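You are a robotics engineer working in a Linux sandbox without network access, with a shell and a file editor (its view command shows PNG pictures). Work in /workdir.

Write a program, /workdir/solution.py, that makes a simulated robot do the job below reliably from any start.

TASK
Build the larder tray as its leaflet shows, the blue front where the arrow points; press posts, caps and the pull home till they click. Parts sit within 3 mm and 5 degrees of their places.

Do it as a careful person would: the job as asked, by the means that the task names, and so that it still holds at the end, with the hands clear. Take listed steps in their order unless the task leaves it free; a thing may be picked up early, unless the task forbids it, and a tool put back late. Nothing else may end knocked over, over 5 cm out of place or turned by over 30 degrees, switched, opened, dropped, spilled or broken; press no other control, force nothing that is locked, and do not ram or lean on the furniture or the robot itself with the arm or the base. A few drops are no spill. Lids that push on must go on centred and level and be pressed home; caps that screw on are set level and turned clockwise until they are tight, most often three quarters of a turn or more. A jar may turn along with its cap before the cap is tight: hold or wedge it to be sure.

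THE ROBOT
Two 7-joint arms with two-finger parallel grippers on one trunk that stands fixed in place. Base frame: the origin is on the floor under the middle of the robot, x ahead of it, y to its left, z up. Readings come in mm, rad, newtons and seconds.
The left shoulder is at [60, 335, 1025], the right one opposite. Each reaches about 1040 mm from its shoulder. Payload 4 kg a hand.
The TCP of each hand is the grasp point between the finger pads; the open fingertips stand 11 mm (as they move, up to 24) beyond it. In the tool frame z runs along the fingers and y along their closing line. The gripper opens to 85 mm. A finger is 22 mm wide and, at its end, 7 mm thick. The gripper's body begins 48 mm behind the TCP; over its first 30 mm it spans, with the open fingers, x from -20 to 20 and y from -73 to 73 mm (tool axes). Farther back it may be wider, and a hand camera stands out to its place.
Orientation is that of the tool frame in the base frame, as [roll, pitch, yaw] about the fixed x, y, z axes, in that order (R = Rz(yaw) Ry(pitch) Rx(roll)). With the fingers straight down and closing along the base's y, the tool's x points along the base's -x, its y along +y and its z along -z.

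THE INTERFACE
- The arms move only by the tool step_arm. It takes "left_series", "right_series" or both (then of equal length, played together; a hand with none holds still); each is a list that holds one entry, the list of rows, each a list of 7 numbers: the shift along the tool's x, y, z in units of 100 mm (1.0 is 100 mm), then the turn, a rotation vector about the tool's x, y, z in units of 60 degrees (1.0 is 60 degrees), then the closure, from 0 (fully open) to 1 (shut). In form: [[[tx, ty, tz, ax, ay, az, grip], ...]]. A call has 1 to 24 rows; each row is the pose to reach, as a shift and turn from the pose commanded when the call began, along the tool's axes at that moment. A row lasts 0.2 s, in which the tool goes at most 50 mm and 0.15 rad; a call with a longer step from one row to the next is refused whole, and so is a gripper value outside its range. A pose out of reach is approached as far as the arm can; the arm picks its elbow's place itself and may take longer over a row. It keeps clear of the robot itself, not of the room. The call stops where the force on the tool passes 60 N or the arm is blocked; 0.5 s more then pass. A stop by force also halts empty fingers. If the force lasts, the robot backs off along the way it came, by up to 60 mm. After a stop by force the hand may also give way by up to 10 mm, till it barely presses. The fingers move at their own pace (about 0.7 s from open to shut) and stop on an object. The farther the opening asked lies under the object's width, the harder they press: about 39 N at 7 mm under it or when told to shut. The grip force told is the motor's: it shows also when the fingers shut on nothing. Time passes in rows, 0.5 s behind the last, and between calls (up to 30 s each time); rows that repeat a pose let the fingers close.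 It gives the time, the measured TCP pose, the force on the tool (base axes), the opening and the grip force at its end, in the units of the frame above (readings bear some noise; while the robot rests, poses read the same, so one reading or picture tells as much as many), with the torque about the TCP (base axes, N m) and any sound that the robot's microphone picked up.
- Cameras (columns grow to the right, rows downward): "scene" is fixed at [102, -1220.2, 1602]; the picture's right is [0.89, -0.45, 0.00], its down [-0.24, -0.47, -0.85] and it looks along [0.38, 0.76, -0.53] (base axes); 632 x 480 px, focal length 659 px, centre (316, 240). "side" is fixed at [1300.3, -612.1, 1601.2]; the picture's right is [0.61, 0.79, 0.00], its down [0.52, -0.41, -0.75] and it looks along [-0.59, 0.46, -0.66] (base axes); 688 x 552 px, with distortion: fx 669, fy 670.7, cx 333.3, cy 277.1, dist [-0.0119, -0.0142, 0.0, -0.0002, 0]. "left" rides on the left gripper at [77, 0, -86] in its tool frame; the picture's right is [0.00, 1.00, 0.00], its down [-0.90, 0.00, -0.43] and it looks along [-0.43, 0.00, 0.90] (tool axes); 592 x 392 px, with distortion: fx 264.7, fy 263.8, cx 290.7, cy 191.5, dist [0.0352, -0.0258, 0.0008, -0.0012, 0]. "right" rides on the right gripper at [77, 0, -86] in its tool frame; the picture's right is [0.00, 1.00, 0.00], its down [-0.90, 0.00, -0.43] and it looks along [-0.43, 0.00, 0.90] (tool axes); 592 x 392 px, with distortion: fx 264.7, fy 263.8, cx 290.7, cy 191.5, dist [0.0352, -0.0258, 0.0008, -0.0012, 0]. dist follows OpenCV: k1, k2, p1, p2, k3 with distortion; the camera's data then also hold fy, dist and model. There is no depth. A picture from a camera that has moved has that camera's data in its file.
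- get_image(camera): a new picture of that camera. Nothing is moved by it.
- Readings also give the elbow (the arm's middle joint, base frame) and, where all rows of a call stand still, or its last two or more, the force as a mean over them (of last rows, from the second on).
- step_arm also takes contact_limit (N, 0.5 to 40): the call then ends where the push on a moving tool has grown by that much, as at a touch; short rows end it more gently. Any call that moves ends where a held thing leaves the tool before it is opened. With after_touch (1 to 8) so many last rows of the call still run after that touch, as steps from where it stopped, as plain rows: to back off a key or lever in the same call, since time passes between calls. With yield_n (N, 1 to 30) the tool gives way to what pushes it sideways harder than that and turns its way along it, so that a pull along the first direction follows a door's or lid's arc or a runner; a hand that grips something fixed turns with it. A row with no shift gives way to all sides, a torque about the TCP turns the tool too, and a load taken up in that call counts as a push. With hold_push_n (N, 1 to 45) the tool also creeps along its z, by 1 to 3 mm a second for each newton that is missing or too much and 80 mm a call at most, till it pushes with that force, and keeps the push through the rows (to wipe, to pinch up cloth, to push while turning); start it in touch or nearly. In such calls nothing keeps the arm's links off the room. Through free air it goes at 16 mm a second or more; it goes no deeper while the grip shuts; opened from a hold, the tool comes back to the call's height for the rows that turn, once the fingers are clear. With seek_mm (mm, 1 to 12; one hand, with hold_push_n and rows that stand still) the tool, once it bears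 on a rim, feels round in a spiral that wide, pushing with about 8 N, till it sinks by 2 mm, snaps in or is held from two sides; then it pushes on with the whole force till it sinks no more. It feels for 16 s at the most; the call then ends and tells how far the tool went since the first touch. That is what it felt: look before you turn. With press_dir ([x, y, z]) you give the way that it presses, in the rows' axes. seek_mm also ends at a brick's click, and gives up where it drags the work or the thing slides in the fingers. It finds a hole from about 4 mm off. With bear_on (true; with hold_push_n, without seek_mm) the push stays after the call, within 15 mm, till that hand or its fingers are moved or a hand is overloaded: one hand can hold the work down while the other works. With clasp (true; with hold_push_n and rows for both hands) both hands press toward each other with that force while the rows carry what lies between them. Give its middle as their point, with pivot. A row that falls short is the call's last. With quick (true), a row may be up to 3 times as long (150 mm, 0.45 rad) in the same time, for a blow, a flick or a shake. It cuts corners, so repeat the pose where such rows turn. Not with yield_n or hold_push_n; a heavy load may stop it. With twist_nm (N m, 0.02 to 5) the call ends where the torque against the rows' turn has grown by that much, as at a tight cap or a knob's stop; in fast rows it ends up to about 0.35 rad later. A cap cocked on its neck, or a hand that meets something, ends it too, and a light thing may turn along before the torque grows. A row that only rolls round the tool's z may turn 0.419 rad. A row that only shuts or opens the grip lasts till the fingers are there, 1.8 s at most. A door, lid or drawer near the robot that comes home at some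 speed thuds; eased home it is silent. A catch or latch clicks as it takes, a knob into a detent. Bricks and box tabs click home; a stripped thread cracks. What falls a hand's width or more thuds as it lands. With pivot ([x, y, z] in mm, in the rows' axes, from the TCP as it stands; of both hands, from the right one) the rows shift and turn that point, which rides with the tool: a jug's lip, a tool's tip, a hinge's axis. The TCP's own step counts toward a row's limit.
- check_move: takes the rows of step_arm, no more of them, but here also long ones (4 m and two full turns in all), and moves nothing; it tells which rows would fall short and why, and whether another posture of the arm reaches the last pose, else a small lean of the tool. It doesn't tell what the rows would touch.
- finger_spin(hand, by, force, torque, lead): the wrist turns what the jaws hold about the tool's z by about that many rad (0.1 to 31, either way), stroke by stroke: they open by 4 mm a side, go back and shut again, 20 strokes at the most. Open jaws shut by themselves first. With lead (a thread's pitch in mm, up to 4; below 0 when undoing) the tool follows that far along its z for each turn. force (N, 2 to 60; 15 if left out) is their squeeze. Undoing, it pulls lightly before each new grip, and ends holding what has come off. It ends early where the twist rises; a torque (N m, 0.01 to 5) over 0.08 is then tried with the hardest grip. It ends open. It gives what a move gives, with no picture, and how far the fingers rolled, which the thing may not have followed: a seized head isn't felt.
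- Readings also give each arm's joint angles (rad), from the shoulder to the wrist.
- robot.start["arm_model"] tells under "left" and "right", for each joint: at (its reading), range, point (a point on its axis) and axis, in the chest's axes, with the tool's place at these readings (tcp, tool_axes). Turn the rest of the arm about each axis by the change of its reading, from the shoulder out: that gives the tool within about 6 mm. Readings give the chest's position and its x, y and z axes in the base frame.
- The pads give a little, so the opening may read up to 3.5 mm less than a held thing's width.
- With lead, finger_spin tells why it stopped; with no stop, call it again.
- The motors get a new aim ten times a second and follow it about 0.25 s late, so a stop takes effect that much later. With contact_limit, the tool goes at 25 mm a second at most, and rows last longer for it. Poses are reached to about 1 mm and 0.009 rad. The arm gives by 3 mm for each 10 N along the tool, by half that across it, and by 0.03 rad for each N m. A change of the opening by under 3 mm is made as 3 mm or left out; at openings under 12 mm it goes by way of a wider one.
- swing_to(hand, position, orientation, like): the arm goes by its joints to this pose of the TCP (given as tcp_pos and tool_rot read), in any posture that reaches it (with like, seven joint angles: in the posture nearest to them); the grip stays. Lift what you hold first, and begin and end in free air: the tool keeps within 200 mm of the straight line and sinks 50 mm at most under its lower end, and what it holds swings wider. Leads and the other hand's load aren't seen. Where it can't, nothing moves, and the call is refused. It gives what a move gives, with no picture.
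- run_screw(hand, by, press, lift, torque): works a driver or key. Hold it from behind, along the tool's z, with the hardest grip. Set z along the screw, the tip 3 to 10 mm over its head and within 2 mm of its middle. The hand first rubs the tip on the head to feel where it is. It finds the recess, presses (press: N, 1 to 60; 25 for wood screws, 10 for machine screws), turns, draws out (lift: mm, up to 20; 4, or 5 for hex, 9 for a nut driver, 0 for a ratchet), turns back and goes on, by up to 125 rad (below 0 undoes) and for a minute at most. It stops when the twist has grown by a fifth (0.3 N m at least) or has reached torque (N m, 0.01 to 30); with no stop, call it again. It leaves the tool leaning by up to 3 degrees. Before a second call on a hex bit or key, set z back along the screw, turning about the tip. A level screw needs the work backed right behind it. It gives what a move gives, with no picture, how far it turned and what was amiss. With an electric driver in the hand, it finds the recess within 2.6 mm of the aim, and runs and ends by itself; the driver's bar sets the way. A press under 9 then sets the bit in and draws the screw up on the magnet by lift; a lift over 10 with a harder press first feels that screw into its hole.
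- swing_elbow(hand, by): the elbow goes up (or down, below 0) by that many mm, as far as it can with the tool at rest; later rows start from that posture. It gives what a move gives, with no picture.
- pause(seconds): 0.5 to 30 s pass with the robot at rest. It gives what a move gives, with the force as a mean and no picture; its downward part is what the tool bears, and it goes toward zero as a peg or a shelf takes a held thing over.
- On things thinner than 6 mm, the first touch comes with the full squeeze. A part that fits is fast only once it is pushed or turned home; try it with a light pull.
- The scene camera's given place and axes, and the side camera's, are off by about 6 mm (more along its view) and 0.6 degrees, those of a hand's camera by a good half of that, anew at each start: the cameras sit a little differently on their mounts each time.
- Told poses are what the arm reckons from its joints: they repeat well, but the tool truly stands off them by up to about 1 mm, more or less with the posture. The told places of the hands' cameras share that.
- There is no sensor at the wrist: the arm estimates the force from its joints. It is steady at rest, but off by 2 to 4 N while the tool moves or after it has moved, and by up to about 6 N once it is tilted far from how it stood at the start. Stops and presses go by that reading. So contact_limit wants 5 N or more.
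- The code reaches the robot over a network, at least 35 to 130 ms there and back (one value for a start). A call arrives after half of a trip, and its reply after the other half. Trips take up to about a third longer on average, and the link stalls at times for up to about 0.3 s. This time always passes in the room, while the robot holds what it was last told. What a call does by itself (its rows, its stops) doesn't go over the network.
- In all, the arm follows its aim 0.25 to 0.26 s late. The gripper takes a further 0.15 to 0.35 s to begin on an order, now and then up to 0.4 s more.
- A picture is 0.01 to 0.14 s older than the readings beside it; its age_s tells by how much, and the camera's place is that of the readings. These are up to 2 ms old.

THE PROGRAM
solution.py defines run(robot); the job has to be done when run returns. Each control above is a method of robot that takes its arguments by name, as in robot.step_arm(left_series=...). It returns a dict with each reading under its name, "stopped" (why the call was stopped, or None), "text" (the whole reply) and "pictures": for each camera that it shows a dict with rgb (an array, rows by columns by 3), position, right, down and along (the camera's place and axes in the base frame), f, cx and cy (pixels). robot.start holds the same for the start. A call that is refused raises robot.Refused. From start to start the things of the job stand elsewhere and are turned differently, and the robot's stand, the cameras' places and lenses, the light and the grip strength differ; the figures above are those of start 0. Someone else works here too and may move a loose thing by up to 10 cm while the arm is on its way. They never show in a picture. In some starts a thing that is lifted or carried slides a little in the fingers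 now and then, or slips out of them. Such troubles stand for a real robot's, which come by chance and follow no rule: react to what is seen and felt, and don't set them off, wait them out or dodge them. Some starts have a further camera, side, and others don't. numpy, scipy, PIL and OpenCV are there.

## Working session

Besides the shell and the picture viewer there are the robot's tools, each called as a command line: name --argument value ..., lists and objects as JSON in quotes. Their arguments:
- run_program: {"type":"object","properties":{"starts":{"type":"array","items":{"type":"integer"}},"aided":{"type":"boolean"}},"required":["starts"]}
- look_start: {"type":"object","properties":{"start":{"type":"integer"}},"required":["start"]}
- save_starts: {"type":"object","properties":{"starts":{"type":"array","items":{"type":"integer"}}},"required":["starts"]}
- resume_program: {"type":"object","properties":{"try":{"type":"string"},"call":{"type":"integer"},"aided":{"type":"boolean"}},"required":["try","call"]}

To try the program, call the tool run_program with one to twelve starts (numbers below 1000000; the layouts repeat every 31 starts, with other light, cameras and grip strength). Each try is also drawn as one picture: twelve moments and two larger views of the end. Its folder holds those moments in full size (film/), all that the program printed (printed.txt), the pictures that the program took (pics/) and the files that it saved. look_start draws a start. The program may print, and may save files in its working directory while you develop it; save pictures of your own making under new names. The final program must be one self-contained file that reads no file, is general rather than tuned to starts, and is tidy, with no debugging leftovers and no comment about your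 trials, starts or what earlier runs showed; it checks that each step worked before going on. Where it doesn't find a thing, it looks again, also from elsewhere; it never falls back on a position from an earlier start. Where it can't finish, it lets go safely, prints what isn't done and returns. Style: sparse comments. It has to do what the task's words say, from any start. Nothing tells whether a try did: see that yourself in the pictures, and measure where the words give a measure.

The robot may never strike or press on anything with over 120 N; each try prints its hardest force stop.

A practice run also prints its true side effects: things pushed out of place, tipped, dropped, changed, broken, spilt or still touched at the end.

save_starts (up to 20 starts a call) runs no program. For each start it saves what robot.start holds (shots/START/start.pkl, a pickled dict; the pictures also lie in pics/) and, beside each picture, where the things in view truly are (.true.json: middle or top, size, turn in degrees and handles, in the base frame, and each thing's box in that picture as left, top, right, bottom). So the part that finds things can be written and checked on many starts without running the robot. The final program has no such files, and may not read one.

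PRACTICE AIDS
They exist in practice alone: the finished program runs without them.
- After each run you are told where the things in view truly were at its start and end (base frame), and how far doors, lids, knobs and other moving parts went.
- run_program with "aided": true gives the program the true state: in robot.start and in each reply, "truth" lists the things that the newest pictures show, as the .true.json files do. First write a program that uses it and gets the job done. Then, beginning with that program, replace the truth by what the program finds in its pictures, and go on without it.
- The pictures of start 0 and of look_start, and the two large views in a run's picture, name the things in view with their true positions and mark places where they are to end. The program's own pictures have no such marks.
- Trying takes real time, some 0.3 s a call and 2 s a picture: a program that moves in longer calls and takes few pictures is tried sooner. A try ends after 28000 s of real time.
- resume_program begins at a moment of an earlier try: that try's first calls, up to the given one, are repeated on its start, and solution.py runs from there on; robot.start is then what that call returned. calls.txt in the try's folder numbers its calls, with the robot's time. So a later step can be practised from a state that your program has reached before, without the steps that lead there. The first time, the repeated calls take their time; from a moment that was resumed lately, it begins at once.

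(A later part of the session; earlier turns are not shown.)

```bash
        self.watch(arm, part, [tool(hover), tool(kind.gates[-1] - 4)])
        for _ in range(3):
            self.measure(arm)
            distance, angle = apart(arm.aim, tool(hover))
            arm.move(tool(hover), speed=10)
            if distance < 2.5 and angle < 1:
                break
        for gate in kind.gates:
            for attempt in range(8):
                if attempt:
                    arm.move(at(z=7) @ arm.aim, speed=4, rest=0)
                arm.move(tool(gate + 2), speed=8, rest=2)
                arm.move(tool(gate - 5), speed=1.5, touching=True)
                self.measure(arm)
                if self.height(part, turned) < gate - 1.8:
                    break
                if attempt:
                    sizes = np.linspace(0.5, 1.5 + 0.4 * attempt, 22)
                    arm.move(*[tool(gate - 4.5, s * math.cos(k + attempt), s * math.sin(k + attempt), s * math.sin(0.45 * k))
                               for k, s in enumerate(sizes)], tool(gate - 4.5), touching=True)
                    self.measure(arm)
                    if self.height(part, turned) < gate - 1.8:
                        break
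            else:
                raise Setback(f'{part.name} does not go in')
        arm.move(*[tool(h) for h in np.linspace(gate - 5, -1, 2 + int(gate / 6))], touching=True)

    def let_go(self, arm):
        opening, arm.load = arm.load.kind.thick + 10, None
        arm.jaws(opening)
        arm.move(arm.drawn_in(at(z=50) @ arm.aim), speed=15)

    def check(self, part, turned):
        """Looks whether the part sits in its seat."""
        part.pose = self.seats(part)[turned]
        if not self.fit([self.look(arm) for arm in self.arms], part, part.pose, spread(1, 1, 2, 1.5, 1, 0.5)):
            raise Setback(f'{part.name} is not in its place')
        distance, angle = apart(self.seats(part)[turned], part.pose)
        if distance > 2.2 or angle > 4 or self.height(part, turned) > 2:
            raise Setback(f'{part.name} does not sit right')

    def press(self, arm, part):
        """Presses on the part with shut fingertips till it clicks."""
        point, world = apply(part.pose, [0, 0, part.kind.button]), self.solids(part)
        tools = [at(*point) @ lean(pitch, heading(self.base.pose) + yaw) @ at(11, 0, -tip(0))
                 for pitch in range(15, 55, 5) for yaw in (0, -45 * arm.side, -90 * arm.side)]
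        tool = min((t for t in tools if arm.easy(at(z=25) @ t) and arm.reaches(t) and gap(arm.hand(t, 0), world) > 1.5),
                   key=lambda t: apart(arm.aim, t)[1], default=None)
        if tool is None:
            raise Setback(f'{part.name} cannot be pressed')
        self.travel(arm, at(z=25) @ tool)
        arm.jaws(0)
        arm.move(at(z=2) @ tool, speed=8)
        drift, idle = np.zeros(2), arm.force[Z]
        for depth in range(6, 44, 3):
            arm.move(at(*-drift, -depth) @ tool, speed=3, rest=0, touching=True)
            if arm.snapped or arm.force[Z] - idle > 48:
                break
            drift += 0.7 * (arm.pose - tool)[:2, 3]
        arm.move(at(z=1) @ tool, at(z=40) @ tool, speed=10)
        if not arm.snapped:
            raise Setback(f'{part.name} did not click')

    def mount(self, part):
        arm, turned = self.pick(part)
        arm.snapped = False
        self.insert(arm, part, turned)
        self.let_go(arm)
        self.check(part, turned)
        if part.kind.button and not arm.snapped:
            self.press(arm, part)
        if part.kind.button:
            part.pose = self.seats(part)[turned]
        part.done = True
        self.park(self.other(arm))


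E
cat > z_dev.py <<'E'
# ======================= dev harness =======================
import pickle, os, time, json, traceback
np.set_printoptions(precision=2, suppress=True, linewidth=200)
CFG = json.load(open('/workdir/w/cfg.json'))
class Spy:
    def __init__(s, robot):
        s.r, s.start, s.Refused, s.n, s.truth, s.t = robot, robot.start, robot.Refused, 0, robot.start.get('truth'), robot.start['t']
        s.log = open('moves.txt', 'w')
    def __getattr__(s, name):
        f = getattr(s.r, name)
        def call(**kw):
            r = f(**kw); s.n += 1; s.truth = r.get('truth', s.truth); s.t = r.get('t', s.t)
            ex = ' | '.join(l for l in r['text'].split('\n') if not l.startswith(('left_', 'right_', 'chest', 't:')) and 'joints allow' not in l and l.strip()) if name != 'get_image' else ''
            for h in ('left', 'right'):
                if h + '_series' in kw or kw.get('hand') == h:
                    print(s.n, s.t, name, h[0], len(kw.get(h + '_series', [[]])[0]), 'p', r[h + '_tcp_pos'], 'f', r[h + '_ft_force'], 'w', r[h + '_opening'], r[h + '_finger_force'], 'q', np.array(r[h + '_joint angles']), ex[:300], file=s.log, flush=True)
            if ex and 'stops so far' not in ex[:14]: print(f'   [{s.n}] {ex[:200]}')
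            return r
        return call
def true_of(part):
    if not SPY.truth or part.pose is None: return ''
    c = part.centre; t = min(SPY.truth, key=lambda t: norm(c - t['centre']))
    return f"true{np.array(t['centre']) - c} yaw {t['yaw']} tilt {t.get('tilt')}" if norm(c - t['centre']) < 25 else ''
NPIC = [0]
_adjust = adjust
LAST = {}
def adjust(*a, **k):
    r = _adjust(*a, **k); LAST.update(r); return r
def dump(job, views, things, tag):
    ims = []
    for v in views:
        im = cv2.resize(v.image.astype(np.uint8), None, fx=2, fy=2, interpolation=cv2.INTER_CUBIC)
        for th in things:
            if th.pose is None: continue
            P, _ = v.visible(th, job.solids(th))
            if len(P):
                for u in v.project(apply(th.pose, P)): cv2.circle(im, (int(round(u[0] * 2 + .5)), int(round(u[1] * 2 + .5))), 1, (255, 0, 0) if th is things[0] else (0, 255, 0), -1)
        ims.append(im)
    cv2.imwrite(f'v{SPY.n:04d}_{tag}.jpg'.replace(' ', ''), np.hstack(ims)[..., ::-1], [cv2.IMWRITE_JPEG_QUALITY, 85])
def snapshot(job):
    return {'things': [(t.pose, t.seat, t.done) for t in [job.base, job.fixtures, *job.parts]],
            'arms': [(a.eye, a.aim, a.closure, job.parts.index(a.load) if a.load else None, a.hold) for a in job.arms]}
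def restore(job, S):
    for t, v in zip([job.base, job.fixtures, *job.parts], S['things']): t.pose, t.seat, t.done = v
    for a, v in zip(job.arms, S['arms']):
        a.eye, a.aim, a.closure, k, a.hold = v; a.load = None if k is None else job.parts[k]
_look = Job.look
def look(self, arm):
    v = _look(self, arm)
    pickle.dump({'pic': v.lens, 'arm': arm.name, 'hands': v.hands, 'tool': arm.pose, 'state': snapshot(self), 'truth': SPY.truth}, open(f'p{SPY.n:04d}.pkl', 'wb'))
    return v
Job.look = look
_fit = Job.fit
def fit(self, views, part, *a, **k):
    before = part.pose; ok = _fit(self, views, part, *a, **k)
    seat = min(self.seats(part), key=lambda s: apart(s, part.pose)[1]); U = spread(1, 1, 1, 1, 1, 1)
    e = between(seat, part.pose) / U
    print(f'  fit[{SPY.n}] t={SPY.t:.0f} {part.name} q={LAST.get(part, 0):.2f}/{LAST.get(self.base, 0):.2f} moved{between(before, part.pose) / U}', f'seat{e}' if norm(e[:2]) < 30 else '', true_of(part))
    dump(self, views, [part, *self.tray()[0]], part.name)
    return ok
Job.fit = fit
_plan = Job.plan
def plan(self, part, *a):
    t = time.time(); r = _plan(self, part, *a); arm, grip, tool = r[:3]
    print(f'  plan {part.name}: {arm.name} pitch {math.acos(-grip[2, 2]) / DEG:.0f} head {heading(tool):.0f} tcp {grip[:3, 3]} roll {apart(part.pose @ grip, tool)[1]:.0f} strain {np.array(arm.strain(tool))} {r[3:]} ({time.time() - t:.1f}s)')
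    return r
Job.plan = plan
def keep(job, tag):
    pickle.dump(snapshot(job), open(f's{SPY.n:04d}.pkl', 'wb')); print(f'== {tag} call {SPY.n} t={SPY.t} real={time.time() - T0:.0f}', flush=True)
def run(robot):
    global SPY, T0
    T0 = time.time(); SPY = Spy(robot); job = Job(SPY)
    if robot.start['t'] > 0:
        restore(job, pickle.load(open(CFG['state'], 'rb'))); SPY.n = int(CFG['state'][-8:-4])
        P = pickle.load(open('/workdir/shots/0/start.pkl', 'rb'))['pictures']
        for a in job.arms: job.last_view[a] = View(a, P[a.name], None)
    else:
        job.calibrate(); print(job.base.pose[:3, 3], heading(job.base.pose), [a.eye[:3] for a in job.arms])
    for part in job.parts:
        if part.done or part.name in CFG.get('skip', []): continue
        keep(job, part.name)
        if part.name == CFG.get('stop'): return
        try: job.mount(part)
        except Setback as e:
            print('SETBACK', e, 'call', SPY.n); keep(job, 'fail'); return
E
cat > ../mk.sh <<'E'
#!/bin/bash
# usage: mk.sh 'json cfg'
cd /workdir/w; echo "${1:-{\}}" > cfg.json; cat src/[a-y]_*.py src/z_dev.py > ../solution.py; python3 -m py_compile ../solution.py
E
chmod +x ../mk.sh; cd ..; cat > t4.py <<'E'
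import sys,time,pickle,glob
exec(''.join(open(f).read() for f in sorted(glob.glob('src/[a-y]_*.py'))))
np.set_printoptions(precision=1,suppress=True,linewidth=200)
class Rb: start=pickle.load(open('../shots/0/start.pkl','rb'))
for yc in map(int,sys.argv[1:]):
    job=Job(Rb); job.base.pose=at(715,yc,768); job.lay_out(); print('yc',yc)
    for p in job.parts:
        if p.pose is None: p.pose=job.base.pose@at(-155,-280,-16)@turn(Z,20)
        t=time.time()
        try:
            arm,grip,tool,op,turned=job.plan(p)
            ends=[over_seat(arm,p.kind,job.seats(p)[turned],inv(grip),h) for h in (0,p.kind.gates[0]+HOVER)]
            W=job.solids(p)
            print(f'{p.name:16s} {arm.name:5s} pitch {math.acos(-grip[2,2])/DEG:.0f} head {heading(tool):.0f}->{heading(ends[0][0]):.0f} tcp {grip[:3,3]} roll {apart(p.pose@grip,tool)[1]:.0f} / {ends[0][1]} {ends[1][1]} strain {np.array(arm.strain(tool))} {np.array(arm.strain(ends[0][0]))} room {gap(arm.hand(tool,op),W):.1f} {gap(arm.hand(ends[0][0],p.kind.thick+10),W):.1f} {time.time()-t:.1f}s')
        except Setback as e: print(e)
        p.pose=job.seats(p)[0]; p.done=True
E
python3 t4.py -130 -80 -30 20 70
```

```text
yc -130
post 1           right pitch 25 head -90->-0 tcp [ 0.   2.4 85.4] roll 0 / 0.0 0.0 strain [-52.1  63.1  85.8] [-58.2  61.1  20.3] room 25.7 40.0 0.0s
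post 2           right pitch 20 head -90->-0 tcp [ 0.   1.9 85.3] roll 0 / 0.0 0.0 strain [-51.7  58.8  80.3] [-48.   48.1   3.5] room 25.5 40.0 0.0s
post 3           right pitch 20 head 90->90 tcp [-0.  -1.9 85.3] roll 0 / 0.0 0.0 strain [-65.6  74.2 102.6] [-51.6  57.6  55.7] room 13.7 40.0 0.0s
post 4           right pitch 20 head 0->0 tcp [-1.9  0.  85.3] roll 0 / 0.0 0.0 strain [-29.8  31.1  21.1] [-24.2  24.3   5.4] room 39.7 40.0 0.0s
long divider     right pitch 30 head 0->90 tcp [-5.4  0.  50.7] roll 0 / 0.0 0.0 strain [-48.3  56.3  32.4] [-50.   66.2  67.7] room 9.6 20.0 0.1s
cross divider 1  right pitch 20 head 0->0 tcp [-33.7   0.   50.7] roll 0 / 0.0 0.0 strain [-31.1  31.2   5.3] [-28.5  29.1  13.9] room 10.0 12.0 0.1s
cross divider 2  right pitch 10 head 1->0 tcp [-23.9   0.   50. ] roll 8 / 0.0 0.0 strain [-50.5  51.3  10.9] [-53.8  54.1  21.1] room 4.7 5.8 0.4s
side pane 1      right pitch 40 head 0->94 tcp [-6.5  0.  57.8] roll 0 / 4.25 6.25 strain [-40.6  56.   31. ] [-48.9  82.1  56.8] room 9.7 17.6 0.5s
side pane 2      left  pitch 20 head 0->-90 tcp [-3.7  0.  58.7] roll 0 / 0.0 0.0 strain [-26.6  26.7   3.7] [-55.1  60.5  47. ] room 36.0 25.0 0.1s
back panel       right pitch 20 head 0->0 tcp [-3.7  0.  94.7] roll 0 / 0.0 0.0 strain [-44.2  44.7  12.6] [-35.6  35.7   4.3] room 15.8 22.0 0.1s
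front panel      right pitch 20 head 0->0 tcp [-3.7  0.  94.7] roll 0 / 0.0 0.0 strain [-47.1  47.9  16.1] [-52.4  54.5  25.7] room 40.0 22.0 0.1s
rail 1           right pitch 30 head 5->93 tcp [-7.1  0.  19.7] roll 8 / 5.5 6.5 strain [-38.1  48.9  27.4] [-59.3  82.7  60.8] room 2.6 14.8 1.0s
rail 2           right pitch 20 head 0->90 tcp [-4.8  0.  19.8] roll 0 / 0.0 0.0 strain [-56.5  59.8  32.4] [-51.4  58.4  69.9] room 5.3 15.2 0.1s
cap 1            right pitch 25 head 20->0 tcp [-5.7  0.  28.4] roll 0 / 0.0 0.0 strain [-3.3 15.7 35.7] [-62.5  65.8  19.7] room 2.9 5.5 0.0s
cap 2            right pitch 20 head 20->0 tcp [-5.   0.  28.3] roll 0 / 0.0 0.0 strain [-11.   16.3  33.7] [-52.5  52.5   3.5] room 3.0 5.5 0.0s
cap 3            right pitch 20 head 20->0 tcp [-5.   0.  28.3] roll 0 / 0.0 0.0 strain [-11.   16.3  33.7] [-45.5  48.   30.7] room 3.0 5.5 0.1s
cap 4            right pitch 20 head 20->0 tcp [-5.   0.  28.3] roll 0 / 0.0 0.0 strain [-11.   16.3  33.7] [-30.   30.    5.3] room 3.0 5.5 0.1s
pull cannot be gripped
yc -80
post 1           right pitch 30 head -90->-0 tcp [ 0.   2.9 85.3] roll 0 / 0.0 0.0 strain [-53.3  69.1  90. ] [-53.9  58.9  21.5] room 24.9 40.0 0.0s
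post 2           right pitch 20 head -90->-0 tcp [ 0.   1.9 85.3] roll 0 / 0.0 0.0 strain [-53.6  60.9  85.2] [-49.2  49.3   7. ] room 25.5 40.0 0.0s
post 3           right pitch 20 head 90->90 tcp [-0.  -1.9 85.3] roll 0 / 0.0 0.0 strain [-62.1  70.   98.8] [-53.8  59.6  51.3] room 13.7 40.0 0.0s
post 4           right pitch 20 head 0->0 tcp [-1.9  0.  85.3] roll 0 / 0.0 0.0 strain [-27.2  28.   16.5] [-25.3  25.7  10.7] room 39.7 40.0 0.0s
long divider     left  pitch 25 head 0->-90 tcp [-4.6  0.  50.8] roll 0 / 0.0 0.0 strain [-17.1  17.7   8.8] [-59.5  71.   49.2] room 10.7 20.0 0.1s
cross divider 1  right pitch 20 head 0->0 tcp [-33.7   0.   50.7] roll 0 / 0.0 0.0 strain [-30.6  30.6   1. ] [-31.  32.  18.] room 10.0 12.0 0.1s
cross divider 2  right pitch 10 head 1->0 tcp [-23.9   0.   50. ] roll 8 / 0.0 0.0 strain [-50.3  51.4   6.8] [-57.9  58.3  24.5] room 4.7 5.8 0.4s
side pane 1      right pitch 50 head 0->96 tcp [-20.8   0.   62.1] roll 0 / 4.75 5.75 strain [-33.5  58.9  28.2] [-38.7  81.5  50.4] room 9.8 7.8 0.6s
side pane 2      left  pitch 20 head 0->-90 tcp [-3.7  0.  58.7] roll 0 / 0.0 0.0 strain [-26.4  26.4   0.9] [-51.6  57.1  51.2] room 36.0 25.0 0.1s
back panel       right pitch 20 head 0->0 tcp [-3.7  0.  94.7] roll 0 / 0.0 0.0 strain [-42.2  42.4   9. ] [-36.6  36.9   8.6] room 15.8 22.0 0.1s
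front panel      right pitch 20 head 0->0 tcp [-3.7  0.  94.7] roll 0 / 0.0 0.0 strain [-44.3  44.8  12.7] [-58.5  61.1  27.8] room 40.0 22.0 0.1s
rail 1           right pitch 35 head 6->94 tcp [ 3.5  0.  22.4] roll 8 / 6.0 6.75 strain [-38.   52.5  26.7] [-54.   79.9  54.9] room 5.6 17.7 0.9s
rail 2           left  pitch 20 head 0->-90 tcp [-4.8  0.  19.8] roll 0 / 0.0 0.0 strain [-25.6  26.2  13.4] [-55.8  61.7  50.3] room 5.3 15.2 0.1s
cap 1            left  pitch 30 head -70->-0 tcp [ 0.   6.1 28.3] roll 0 / 0.0 0.0 strain [-41.7  43.3  13.3] [-41.2  43.5  16.5] room 2.9 5.5 0.0s
cap 2            right pitch 20 head 20->0 tcp [-5.   0.  28.3] roll 0 / 0.0 0.0 strain [-8.5 13.  27.5] [-53.6  53.8   6.9] room 3.0 5.5 0.0s
cap 3            right pitch 20 head 110->90 tcp [-0.  -5.  28.3] roll 0 / 0.0 0.0 strain [-54.1  59.1 116.6] [-57.9  64.2  50.6] room 3.0 5.5 0.1s
cap 4            right pitch 20 head 110->90 tcp [-0.  -5.  28.3] roll 0 / 0.0 0.0 strain [-54.1  59.1 116.6] [-56.2  64.   79. ] room 3.0 5.5 0.1s
pull cannot be gripped
yc -30
post 1           left  pitch 35 head -90->-0 tcp [ 0.   3.4 85. ] roll 0 / 0.0 0.0 strain [-47.2  60.   33.1] [-23.5  26.5  14.5] room 24.1 40.0 0.0s
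post 2           right pitch 20 head -90->-0 tcp [ 0.   1.9 85.3] roll 0 / 0.0 0.0 strain [-56.   63.4  90. ] [-51.2  51.5  10.3] room 25.5 40.0 0.0s
post 3           right pitch 20 head 90->90 tcp [-0.  -1.9 85.3] roll 0 / 0.0 0.0 strain [-58.9  66.5  94.6] [-57.1  62.8  47. ] room 13.7 40.0 0.0s
post 4           right pitch 20 head 0->0 tcp [-1.9  0.  85.3] roll 0 / 0.0 0.0 strain [-25.2  25.6  11.6] [-27.2  28.   15.6] room 39.7 40.0 0.0s
long divider     left  pitch 20 head 0->-90 tcp [-3.7  0.  50.7] roll 0 / 0.0 0.0 strain [-25.6  25.7   4. ] [-63.1  71.3  54.7] room 11.6 20.0 0.1s
cross divider 1  right pitch 20 head 0->0 tcp [-33.7   0.   50.7] roll 0 / 0.0 0.0 strain [-30.7  30.8   3.3] [-34.2  35.6  21.8] room 10.0 12.0 0.1s
cross divider 2  right pitch 10 head 1->0 tcp [-23.9   0.   50. ] roll 8 / 0.0 0.0 strain [-50.9  52.1   2.7] [-63.2  63.8  27.6] room 4.7 5.8 0.3s
side pane 1      left  pitch 45 head 0->-98 tcp [-6.6  0.  57.1] roll 0 / 7.75 8.5 strain [23.7 23.7  1.2] [-41.4  71.1  48.2] room 8.0 14.2 1.0s
side pane 2      left  pitch 20 head 0->-90 tcp [-3.7  0.  58.7] roll 0 / 0.0 0.0 strain [-26.9  27.    5.6] [-49.1  54.9  55.6] room 36.0 25.0 0.1s
back panel       right pitch 20 head 0->0 tcp [-3.7  0.  94.7] roll 0 / 0.0 0.0 strain [-40.9  40.9   5.2] [-38.4  38.8  12.7] room 15.8 22.0 0.1s
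front panel      right pitch 25 head 0->0 tcp [-4.6  0.  94.8] roll 0 / 0.0 0.0 strain [-32.3  32.8   9.2] [-55.4  60.2  29. ] room 40.0 22.0 0.1s
rail 1           right pitch 40 head 7->96 tcp [ 3.1  0.  21.8] roll 8 / 6.75 7.5 strain [-37.6  56.6  25.6] [-48.4  76.8  50.4] room 4.4 17.6 1.0s
rail 2           left  pitch 20 head 0->-90 tcp [-4.8  0.  19.8] roll 0 / 0.0 0.0 strain [-23.8  24.1   8.9] [-53.4  59.5  54.7] room 5.3 15.2 0.1s
cap 1            left  pitch 20 head -70->-0 tcp [ 0.   5.  28.3] roll 0 / 0.0 0.0 strain [-56.5  57.4  15.8] [-59.3  60.   13.7] room 3.0 5.5 0.0s
cap 2            right pitch 20 head 20->0 tcp [-5.   0.  28.3] roll 0 / 0.0 0.0 strain [-6.8 10.2 20.9] [-55.6  56.   10.1] room 3.0 5.5 0.0s
cap 3            right pitch 20 head 110->90 tcp [-0.  -5.  28.3] roll 0 / 0.0 0.0 strain [-51.1  56.5 111.4] [-61.1  67.4  46.3] room 3.0 5.5 0.1s
cap 4            right pitch 20 head 110->90 tcp [-0.  -5.  28.3] roll 0 / 0.0 0.0 strain [-51.1  56.5 111.4] [-54.9  62.4  74.1] room 3.0 5.5 0.1s
pull cannot be gripped
yc 20
post 1           left  pitch 25 head -90->-0 tcp [ 0.   2.4 85.4] roll 0 / 0.0 0.0 strain [-59.1  67.4  37.8] [-41.   41.6  11. ] room 25.7 40.0 0.0s
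post 2           right pitch 20 head -90->-0 tcp [ 0.   1.9 85.3] roll 0 / 0.0 0.0 strain [-58.8  66.5  94.5] [-54.1  54.7  13.4] room 25.5 40.0 0.0s
post 3           right pitch 20 head 90->90 tcp [-0.  -1.9 85.3] roll 0 / 0.0 0.0 strain [-56.   63.4  90. ] [-61.9  67.8  42.7] room 13.7 40.0 0.0s
post 4           right pitch 20 head 0->0 tcp [-1.9  0.  85.3] roll 0 / 0.0 0.0 strain [-23.9  24.1   6.4] [-29.7  30.9  20.2] room 39.7 40.0 0.0s
long divider     left  pitch 20 head 0->-90 tcp [-3.7  0.  50.7] roll 0 / 0.0 0.0 strain [-25.4  25.4   0.7] [-60.5  68.4  59.2] room 11.6 20.0 0.1s
cross divider 1  right pitch 20 head 0->0 tcp [-33.7   0.   50.7] roll 0 / 0.0 0.0 strain [-31.7  31.8   7.5] [-38.2  39.9  25.2] room 10.0 12.0 0.1s
cross divider 2  right pitch 10 head 1->0 tcp [-23.9   0.   50. ] roll 8 / 0.0 0.0 strain [-52.1  53.6   1.3] [-70.6  71.5  30.2] room 4.7 5.8 0.3s
side pane 1      left  pitch 35 head 0->-95 tcp [-6.   0.  58.3] roll 0 / 6.75 8.75 strain [2.3 4.9 6.3] [-52.3  74.2  54. ] room 11.1 19.1 1.1s
side pane 2      left  pitch 20 head 0->-90 tcp [-3.7  0.  58.7] roll 0 / 0.0 0.0 strain [-28.2  28.5  10.1] [-47.6  53.7  60.2] room 36.0 25.0 0.1s
back panel       right pitch 20 head 0->0 tcp [-3.7  0.  94.7] roll 0 / 0.0 0.0 strain [-40.3  40.3   1.3] [-40.7  41.6  16.5] room 15.8 22.0 0.1s
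front panel      right pitch 35 head 0->-0 tcp [-6.   0.  94.3] roll 0 / 0.0 0.0 strain [-11.2  12.    5.7] [-43.5  53.6  29.5] room 40.0 22.0 0.1s
rail 1           left  pitch 40 head 7->-96 tcp [ 3.3  0.  18.8] roll 8 / 7.0 7.75 strain [16.5 16.5 10.8] [-48.4  76.2  50. ] room 2.6 14.6 0.9s
rail 2           left  pitch 20 head 0->90 tcp [-4.8  0.  19.8] roll 0 / 0.0 0.0 strain [-22.7  22.8   4.3] [-72.1  97.9 110.1] room 5.3 15.2 0.1s
cap 1            left  pitch 20 head -70->-0 tcp [ 0.   5.  28.3] roll 0 / 0.0 0.0 strain [-47.   48.1  18.8] [-56.1  56.6  10.8] room 3.0 5.5 0.0s
cap 2            right pitch 20 head 20->0 tcp [-5.   0.  28.3] roll 0 / 0.0 0.0 strain [-6.2  8.1 14.2] [-58.5  59.2  13.2] room 3.0 5.5 0.0s
cap 3            right pitch 20 head 110->90 tcp [-0.  -5.  28.3] roll 0 / 0.0 0.0 strain [-48.7  54.5 106. ] [-65.7  72.6  41.9] room 3.0 5.5 0.1s
cap 4            right pitch 20 head 110->90 tcp [-0.  -5.  28.3] roll 0 / 0.0 0.0 strain [-48.7  54.5 106. ] [-54.1  61.4  69.1] room 3.0 5.5 0.1s
pull cannot be gripped
yc 70
post 1           left  pitch 20 head -90->-0 tcp [ 0.   1.9 85.3] roll 0 / 0.0 0.0 strain [-61.7  67.6  42.7] [-49.5  49.7   7.7] room 25.5 40.0 0.0s
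post 2           right pitch 20 head -90->-0 tcp [ 0.   1.9 85.3] roll 0 / 0.0 0.0 strain [-62.1  70.   98.8] [-58.2  59.2  16.2] room 25.5 40.0 0.0s
post 3           right pitch 25 head 90->90 tcp [-0.  -2.4 85.4] roll 0 / 0.0 0.0 strain [-51.7  62.8  85.2] [-59.2  67.5  37.9] room 12.3 40.0 0.0s
post 4           right pitch 20 head 0->0 tcp [-1.9  0.  85.3] roll 0 / 0.0 0.0 strain [-23.4  23.4   1. ] [-32.8  34.5  24.4] room 39.7 40.0 0.0s
long divider     left  pitch 20 head 0->-90 tcp [-3.7  0.  50.7] roll 0 / 0.0 0.0 strain [-25.9  26.    5.4] [-59.   66.9  63.7] room 11.6 20.0 0.1s
cross divider 1  right pitch 20 head 0->0 tcp [-33.7   0.   50.7] roll 0 / 0.0 0.0 strain [-33.3  33.7  11.6] [-42.8  44.9  28.1] room 10.0 12.0 0.1s
cross divider 2  right pitch 20 head 3->0 tcp [-25.7   0.   50.7] roll 8 / 0.0 0.0 strain [-34.4  36.9   5.6] [-56.7  59.9  31.6] room 2.9 4.0 0.3s
side pane 1      left  pitch 30 head 0->-93 tcp [-5.4  0.  58.7] roll 0 / 5.75 8.25 strain [-9.1 11.2 10.8] [-58.   77.4  58.4] room 12.3 21.2 0.9s
side pane 2      left  pitch 20 head 0->90 tcp [-3.7  0.  58.7] roll 0 / 0.0 0.0 strain [-30.2  30.8  14.4] [-72.1  83.7 110. ] room 36.0 25.0 0.1s
back panel       right pitch 20 head 0->0 tcp [-3.7  0.  94.7] roll 0 / 0.0 0.0 strain [-40.4  40.4   2.7] [-43.8  45.   19.9] room 15.8 22.0 0.1s
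front panel      right pitch 45 head 0->0 tcp [-6.6  0.  93.1] roll 0 / 0.0 0.0 strain [9.6 9.7 1.7] [-33.9  52.   28.8] room 40.0 22.0 0.1s
rail 1           left  pitch 35 head 6->-94 tcp [ 3.5  0.  22.4] roll 8 / 6.25 7.0 strain [6.1 8.7 4.9] [-53.9  79.2  54.5] room 5.6 17.7 0.8s
rail 2           left  pitch 20 head 0->90 tcp [-4.8  0.  19.8] roll 0 / 0.0 0.0 strain [-22.4  22.4   0.5] [-73.3  88.7 108.7] room 5.3 15.2 0.1s
cap 1            left  pitch 20 head 20->0 tcp [-5.   0.  28.3] roll 0 / 0.0 0.0 strain [-61.4  69.8  61.5] [-54.   54.2   7.6] room 3.0 5.5 0.0s
cap 2            right pitch 20 head 20->0 tcp [-5.   0.  28.3] roll 0 / 0.0 0.0 strain [-6.7  7.2  7.6] [-62.7  63.8  15.9] room 3.0 5.5 0.0s
cap 3            left  pitch 20 head 20->0 tcp [-5.   0.  28.3] roll 0 / 0.0 0.0 strain [-61.4  69.8  61.5] [-31.3  31.7  11.5] room 3.0 5.5 0.1s
cap 4            left  pitch 20 head 20->0 tcp [-5.   0.  28.3] roll 0 / 0.0 0.0 strain [-61.4  69.8  61.5] [-51.3  54.4  33.6] room 3.0 5.5 0.1s
pull cannot be gripped
```

```bash
cd /workdir; ls; ls w w/src runs; wc -l w/src/*; cat w/mk.sh; cat w/src/a_geo.py
```

```text
pics
runs
shots
solution.py
start0
w
runs:
003_start4
004_start4
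005_start5
006_start0
007_start0
008_start0
009_start0

w:
a.png
b.png
cal1.py
cal2.py
cal_006_start0_l.pkl
cal_006_start0_r.pkl
cal_009_start0_l.pkl
cal_009_start0_r.pkl
ex1.py
ex2.py
ex3.py
ex4.py
ex5.py
ex6.py
geo.py
kin.py
lib0.py
m.png
meas.py
mk.sh
mont.py
show.py
src
t1.py
t2.py
t3.py
t4.py
vis0.py

w/src:
a_geo.py
b_vis.py
c_arm.py
d_job.py
z_dev.py
  272 w/src/a_geo.py
  209 w/src/b_vis.py
  138 w/src/c_arm.py
  340 w/src/d_job.py
   85 w/src/z_dev.py
 1044 total
#!/bin/bash
# usage: mk.sh 'json cfg'
cd /workdir/w; echo "${1:-{\}}" > cfg.json; cat src/[a-y]_*.py src/z_dev.py > ../solution.py; python3 -m py_compile ../solution.py
"""Builds the larder tray with two arms, guided by the hand cameras.

Lengths are mm, poses are 4x4 matrices. The kit's frame lies in the middle of the base plate's top,
with y along the arrow. A box is the affine image of the cube [-1, 1]^3.
"""
import copy
import functools
import itertools
import math
from dataclasses import dataclass

import cv2
import numpy as np
from scipy.optimize import least_squares
from scipy.spatial.transform import Rotation

inv, norm = np.linalg.inv, np.linalg.norm
DEG = math.pi / 180
X, Y, Z = 0, 1, 2
SIGNS = (1, -1)
CUBE = np.array(list(itertools.product(SIGNS, repeat=3)), float)


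class Setback(Exception):
    """A step did not go as planned."""


# ---------------------------------------------------------------- geometry

def at(x=0.0, y=0.0, z=0.0):
    pose = np.eye(4)
    pose[:3, 3] = x, y, z
    return pose


def turn(axis, degrees):
    pose, i, j = np.eye(4), (axis + 1) % 3, (axis + 2) % 3
    pose[i, i] = pose[j, j] = math.cos(degrees * DEG)
    pose[j, i] = math.sin(degrees * DEG)
    pose[i, j] = -pose[j, i]
    return pose


def rigid(twist):
    twist = np.array(twist, float)
    pose = np.tile(np.eye(4), twist.shape[:-1] + (1, 1))
    pose[..., :3, :3] = Rotation.from_rotvec(twist[..., 3:]).as_matrix()
    pose[..., :3, 3] = twist[..., :3]
    return pose


def between(a, b):
    """Shift and rotation vector from pose a to pose b, in a's axes."""
    step = inv(a) @ b
    return np.r_[step[:3, 3], Rotation.from_matrix(step[:3, :3]).as_rotvec()]


def apart(a, b):
    step = between(a, b)
    return norm(step[:3]), norm(step[3:]) / DEG


def steps(a, b, mm, degrees):
    distance, angle = apart(a, b)
    count = max(1, math.ceil(distance / mm), math.ceil(angle / degrees))
    return list(a @ rigid(np.outer(np.arange(1, count + 1) / count, between(a, b))))


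def about(frame, motion):
    return frame @ motion @ inv(frame)


def apply(pose, points):
    return np.asarray(points, float) @ pose[:3, :3].T + pose[:3, 3]


def heading(pose):
    return math.atan2(pose[1, 0], pose[0, 0]) / DEG


def level(pose):
    return at(*pose[:3, 3]) @ turn(Z, heading(pose))


def lean(pitch, yaw=0.0):
    """Tool pointing down and, by pitch, towards the bearing yaw, with its camera on top."""
    return turn(Z, yaw) @ turn(Y, -pitch) @ turn(X, 180)


def spread(*values):
    """Three distances and three angles in degrees, as the spread of a twist."""
    return np.array(values, float) * [1, 1, 1, DEG, DEG, DEG]


def boxes(*limits):
    """Boxes from (x0, x1, y0, y1, z0, z1)."""
    spans = np.array(limits, float).reshape(-1, 3, 2)
    return np.array([at(*s.mean(1)) @ np.diag([*abs(s[:, 1] - s[:, 0]) / 2, 1]) for s in spans])


def beam(a, b, half_width, half_depth):
    """Box from a to b; its width lies as nearly along x as it can."""
    a, b = np.array(a, float), np.array(b, float)
    depth = np.cross(b - a, [1, 0, 1e-6])
    width = np.cross(depth, b - a)
    box = at(*(a + b) / 2)
    box[:3, :3] = np.c_[width / norm(width) * half_width, depth / norm(depth) * half_depth, (b - a) / 2]
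    return box[None]


def gap(these, those, far=40.0):
    """Least clearance between two sets of boxes, by separating axes; negative where they overlap."""
    offset = those[None, :, :3, 3] - these[:, None, :3, 3]
    extent = abs(these[:, None, :3, :3]).sum(3) + abs(those[None, :, :3, :3]).sum(3)
    i, j = np.nonzero((abs(offset) - extent).max(2) < far)
    if not len(i):
        return far
    a, b = these[i, :3, :3].transpose(0, 2, 1), those[j, :3, :3].transpose(0, 2, 1)
    axes = np.concatenate([a, b, np.cross(a[:, :, None], b[:, None]).reshape(-1, 9, 3)], 1)
    axes /= np.maximum(norm(axes, axis=2, keepdims=True), 1e-9)
    widths = abs(axes @ np.concatenate([a, b], 1).transpose(0, 2, 1)).sum(2)
    gaps = np.where(widths > 1e-3, abs(axes @ offset[i, j, :, None])[..., 0] - widths, -np.inf)
    return min(far, gaps.max(1).min())


def hidden(eye, points, solids, margin):
    """Which points lie behind or inside the boxes, each grown by the margin."""
    result = np.zeros(len(points), bool)
    for box, back in zip(solids, inv(solids)):
        size = 1 + margin / norm(box[:3, :3], axis=0)
        start = apply(back, eye)
        ray = apply(back, points) - start
        ray[abs(ray) < 1e-9] = 1e-9
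        t0, t1 = (-size - start) / ray, (size - start) / ray
        enter, leave = np.minimum(t0, t1).max(1), np.maximum(t0, t1).min(1)
        result |= (enter < leave) & (leave > 0) & (enter < 1)
    return result


def along(segments, spacing):
    """Points on line segments, and their directions."""
    points, directions = [], []
    for a, b in np.array(segments, float):
        length = norm(b - a)
        count = int(max(0, length - 3) / min(spacing, max(2, length / 12))) + 1
        share = 0.5 + (np.arange(count) - (count - 1) / 2) * max(0, length - 3) / max(1, count - 1) / length
        points += list(a + np.outer(share, b - a))
        directions += [(b - a) / length] * count
    return np.array(points), np.array(directions)


def outer_edges(solids, spacing):
    """Points on the convex edges of a union of boxes, and their directions."""
    pairs = [(a, b) for a, b in itertools.combinations(CUBE, 2) if abs(a - b).sum() == 2]
    points, directions = along([apply(box, pair) for box in solids for pair in pairs], spacing)
    probes = points[:, None] + 0.05 * CUBE
    inside = np.any([abs(apply(back, probes)).max(2) < 1 for back in inv(solids)], 0)
    convex = inside.sum(1) == 2
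    return points[convex], directions[convex]


# ---------------------------------------------------------------- the kit

BOARD_TOP, TABLE_TOP = -16, -28


@dataclass(eq=False)
class Kind:
    solids: np.ndarray
    edges: tuple = None
    top: float = 0        # height of the edge or face that is gripped
    thick: float = 6      # between the jaws
    middle: float = 0     # of that thickness
    depths: tuple = ()    # how far the fingers may reach below the top
    offsets: tuple = (0,)
    turns: tuple = (0, 180)
    gates: tuple = ()     # heights over its seat at which it enters something
    button: float = None  # height at which it is pressed home
    bright: bool = False  # its edges run with the brighter side on their right

    def __post_init__(self):
        self.edges = self.edges or outer_edges(self.solids, 5)
        corners = np.concatenate([apply(box, CUBE) for box in self.solids])
        self.low, self.high = corners.min(0), corners.max(0)
        self.corners = np.where(CUBE > 0, self.high, self.low)


def base_outline():
    def square(x, y, half):
        return [(x - half, y - half), (x - half, y + half), (x + half, y + half), (x + half, y - half)]
    g, arm, end = 3.45, 86.5, 146.5
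    grooves = [(-g, -end), (-g, -50 - g), (-arm, -50 - g), (-arm, -50 + g), (-g, -50 + g),
               (-g, 50 - g), (-arm, 50 - g), (-arm, 50 + g), (-g, 50 + g), (-g, end)]
    loops = [[(105, -165), (105, 165), (-105, 165), (-105, -165)],
             grooves + [(-x, -y) for x, y in grooves],
             [(-50.3, 81), (-50.3, 107.8), (-59.1, 107.8), (-45, 128.8), (-30.9, 107.8), (-39.7, 107.8), (-39.7, 81)]]
    loops += [square(90 * i, 150 * j, 7.15) for i in SIGNS for j in SIGNS]
    return along([[(*loop[k - 1], 0), (*loop[k], 0)] for loop in loops for k in range(len(loop))], 4)


def plate(length, height, slots=(), solid=(0, 0), **more):
    """A 6 mm plate; at its slots only the heights within solid remain."""
    cuts = [-length / 2] + [x + side for x in slots for side in (-3.7, 3.7)] + [length / 2]
    pieces = [(a, b, -3, 3, *(solid if k % 2 else (0, height))) for k, (a, b) in enumerate(zip(cuts, cuts[1:]))]
    return Kind(boxes(*pieces), top=height, depths=(26, 20, 15), offsets=(0, -12, 12, -22, 22, -30, 30), **more)


BASE = Kind(boxes((-105, 105, -165, 165, BOARD_TOP, 0)), base_outline(), bright=True)
POST = Kind(boxes((-6.7, 6.7, -6.7, 6.7, -10, 0), (-7, 7, -7, 7, 0, 96), (-4, 4, -4, 4, 96, 103),
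                  *[(inner * i, 13 * i, inner * j, 13 * j, *heights) for i in SIGNS for j in SIGNS
                    for inner, heights in ((3.9, (0, 80)), (7, (80, 96)))]),
            top=96, thick=26, depths=(37,), turns=(0, 90, 180, 270), gates=(10,), button=103)
LONG = plate(292, 50, (-50, 50), (0, 25), gates=(4,))
CROSS = plate(172, 50, (0,), (25, 50), gates=(50, 25, 4))
PANE = plate(284, 58, gates=(96, 80))
PANEL = plate(164, 94, gates=(96, 80))
RAIL = Kind(boxes((-142, 142, -6, 6, 0, 12)), top=12, thick=12, depths=(19, 16), offsets=(0, -12, 12, -22, 22),
            gates=(16,))
CAP = Kind(boxes((-13.5, 13.5, -13.5, 13.5, 0, 12)), top=12, thick=27, depths=(10,), turns=(0, 90, 180, 270),
           gates=(7,), button=12)
PULL = Kind(boxes((-28, 28, -5.8, 23.8, 0, 2.5), (-28, 28, -5.8, -3.4, -10, 0), (-28, 28, 3.4, 5.8, -10, 0),
                  (-28, 28, 21.4, 23.8, -7, 0)),
            top=2.5, thick=29.6, middle=9, depths=(14, 11), turns=(0,), gates=(10,), button=2.5)

# name, kind, place in its holder, place in the tray; in the leaflet's order
LEAFLET = [
    *[(f'post {k + 1}', POST, at(-90, -241 - 56 * k, -3), at(x, y))
      for k, (x, y) in enumerate([(90, 150), (90, -150), (-90, 150), (-90, -150)])],
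    ('long divider', LONG, at(-20, 318, -12), at(0, 0, -4) @ turn(Z, 90)),
    ('cross divider 1', CROSS, at(48, -262, -12), at(0, -50, -4)),
    ('cross divider 2', CROSS, at(48, -314, -12), at(0, 50, -4)),
    ('side pane 1', PANE, at(-20, 370, -12), at(90) @ turn(Z, 90)),
    ('side pane 2', PANE, at(-20, 420, -12), at(-90) @ turn(Z, 90)),
    ('back panel', PANEL, at(48, -366, -12), at(0, -150)),
    ('front panel', PANEL, at(48, -418, -12), at(0, 150)),
    ('rail 1', RAIL, at(-20, 217, -4), at(90, 0, 80) @ turn(Z, 90)),
    ('rail 2', RAIL, at(-20, 265, -4), at(-90, 0, 80) @ turn(Z, 90)),
    *[(f'cap {k + 1}', CAP, None, at(x, y, 96))
      for k, (x, y) in enumerate([(90, 150), (90, -150), (-90, 150), (-90, -150)])],
    ('pull', PULL, at(44, -215, 8), at(0, 150, 94)),
]

BOARD = (-183, 143, -447, 447, TABLE_TOP, BOARD_TOP)
FIXTURES = Kind(boxes(
    (-260, 500, -900, 900, -70, TABLE_TOP), BOARD,
    (215, 480, -330, 330, TABLE_TOP, 250),    # the leaflet on its stand
    (-108, -72, -431, -219, BOARD_TOP, -3), (9, 79, -218, -212, BOARD_TOP, 8),
    *[(x - 6, x + 6, 201, 282, BOARD_TOP, -4) for x in (-105, 65)],
    *[(home[0, 3] + 0.6 * i * kind.high[X] - 9, home[0, 3] + 0.6 * i * kind.high[X] + 9,
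       home[1, 3] + 3.5 * j, home[1, 3] + 13.5 * j, BOARD_TOP, 2)
      for _, kind, home, _ in LEAFLET if kind.thick == 6 for i in SIGNS for j in SIGNS],
    *[(x * i, 117 * i, y * j, 178 * j, BOARD_TOP, -5) for i in SIGNS for j in SIGNS for x, y in ((74, 168), (107, 138))],
), edges=((), ()))


@dataclass(eq=False)
class Thing:
    name: str
    kind: Kind
    pose: np.ndarray = None
    seat: np.ndarray = None
    done: bool = False

    @property
    def solids(self):
        return self.pose @ self.kind.solids

    @property
    def centre(self):
        return apply(self.pose, (self.kind.low + self.kind.high) / 2)
```

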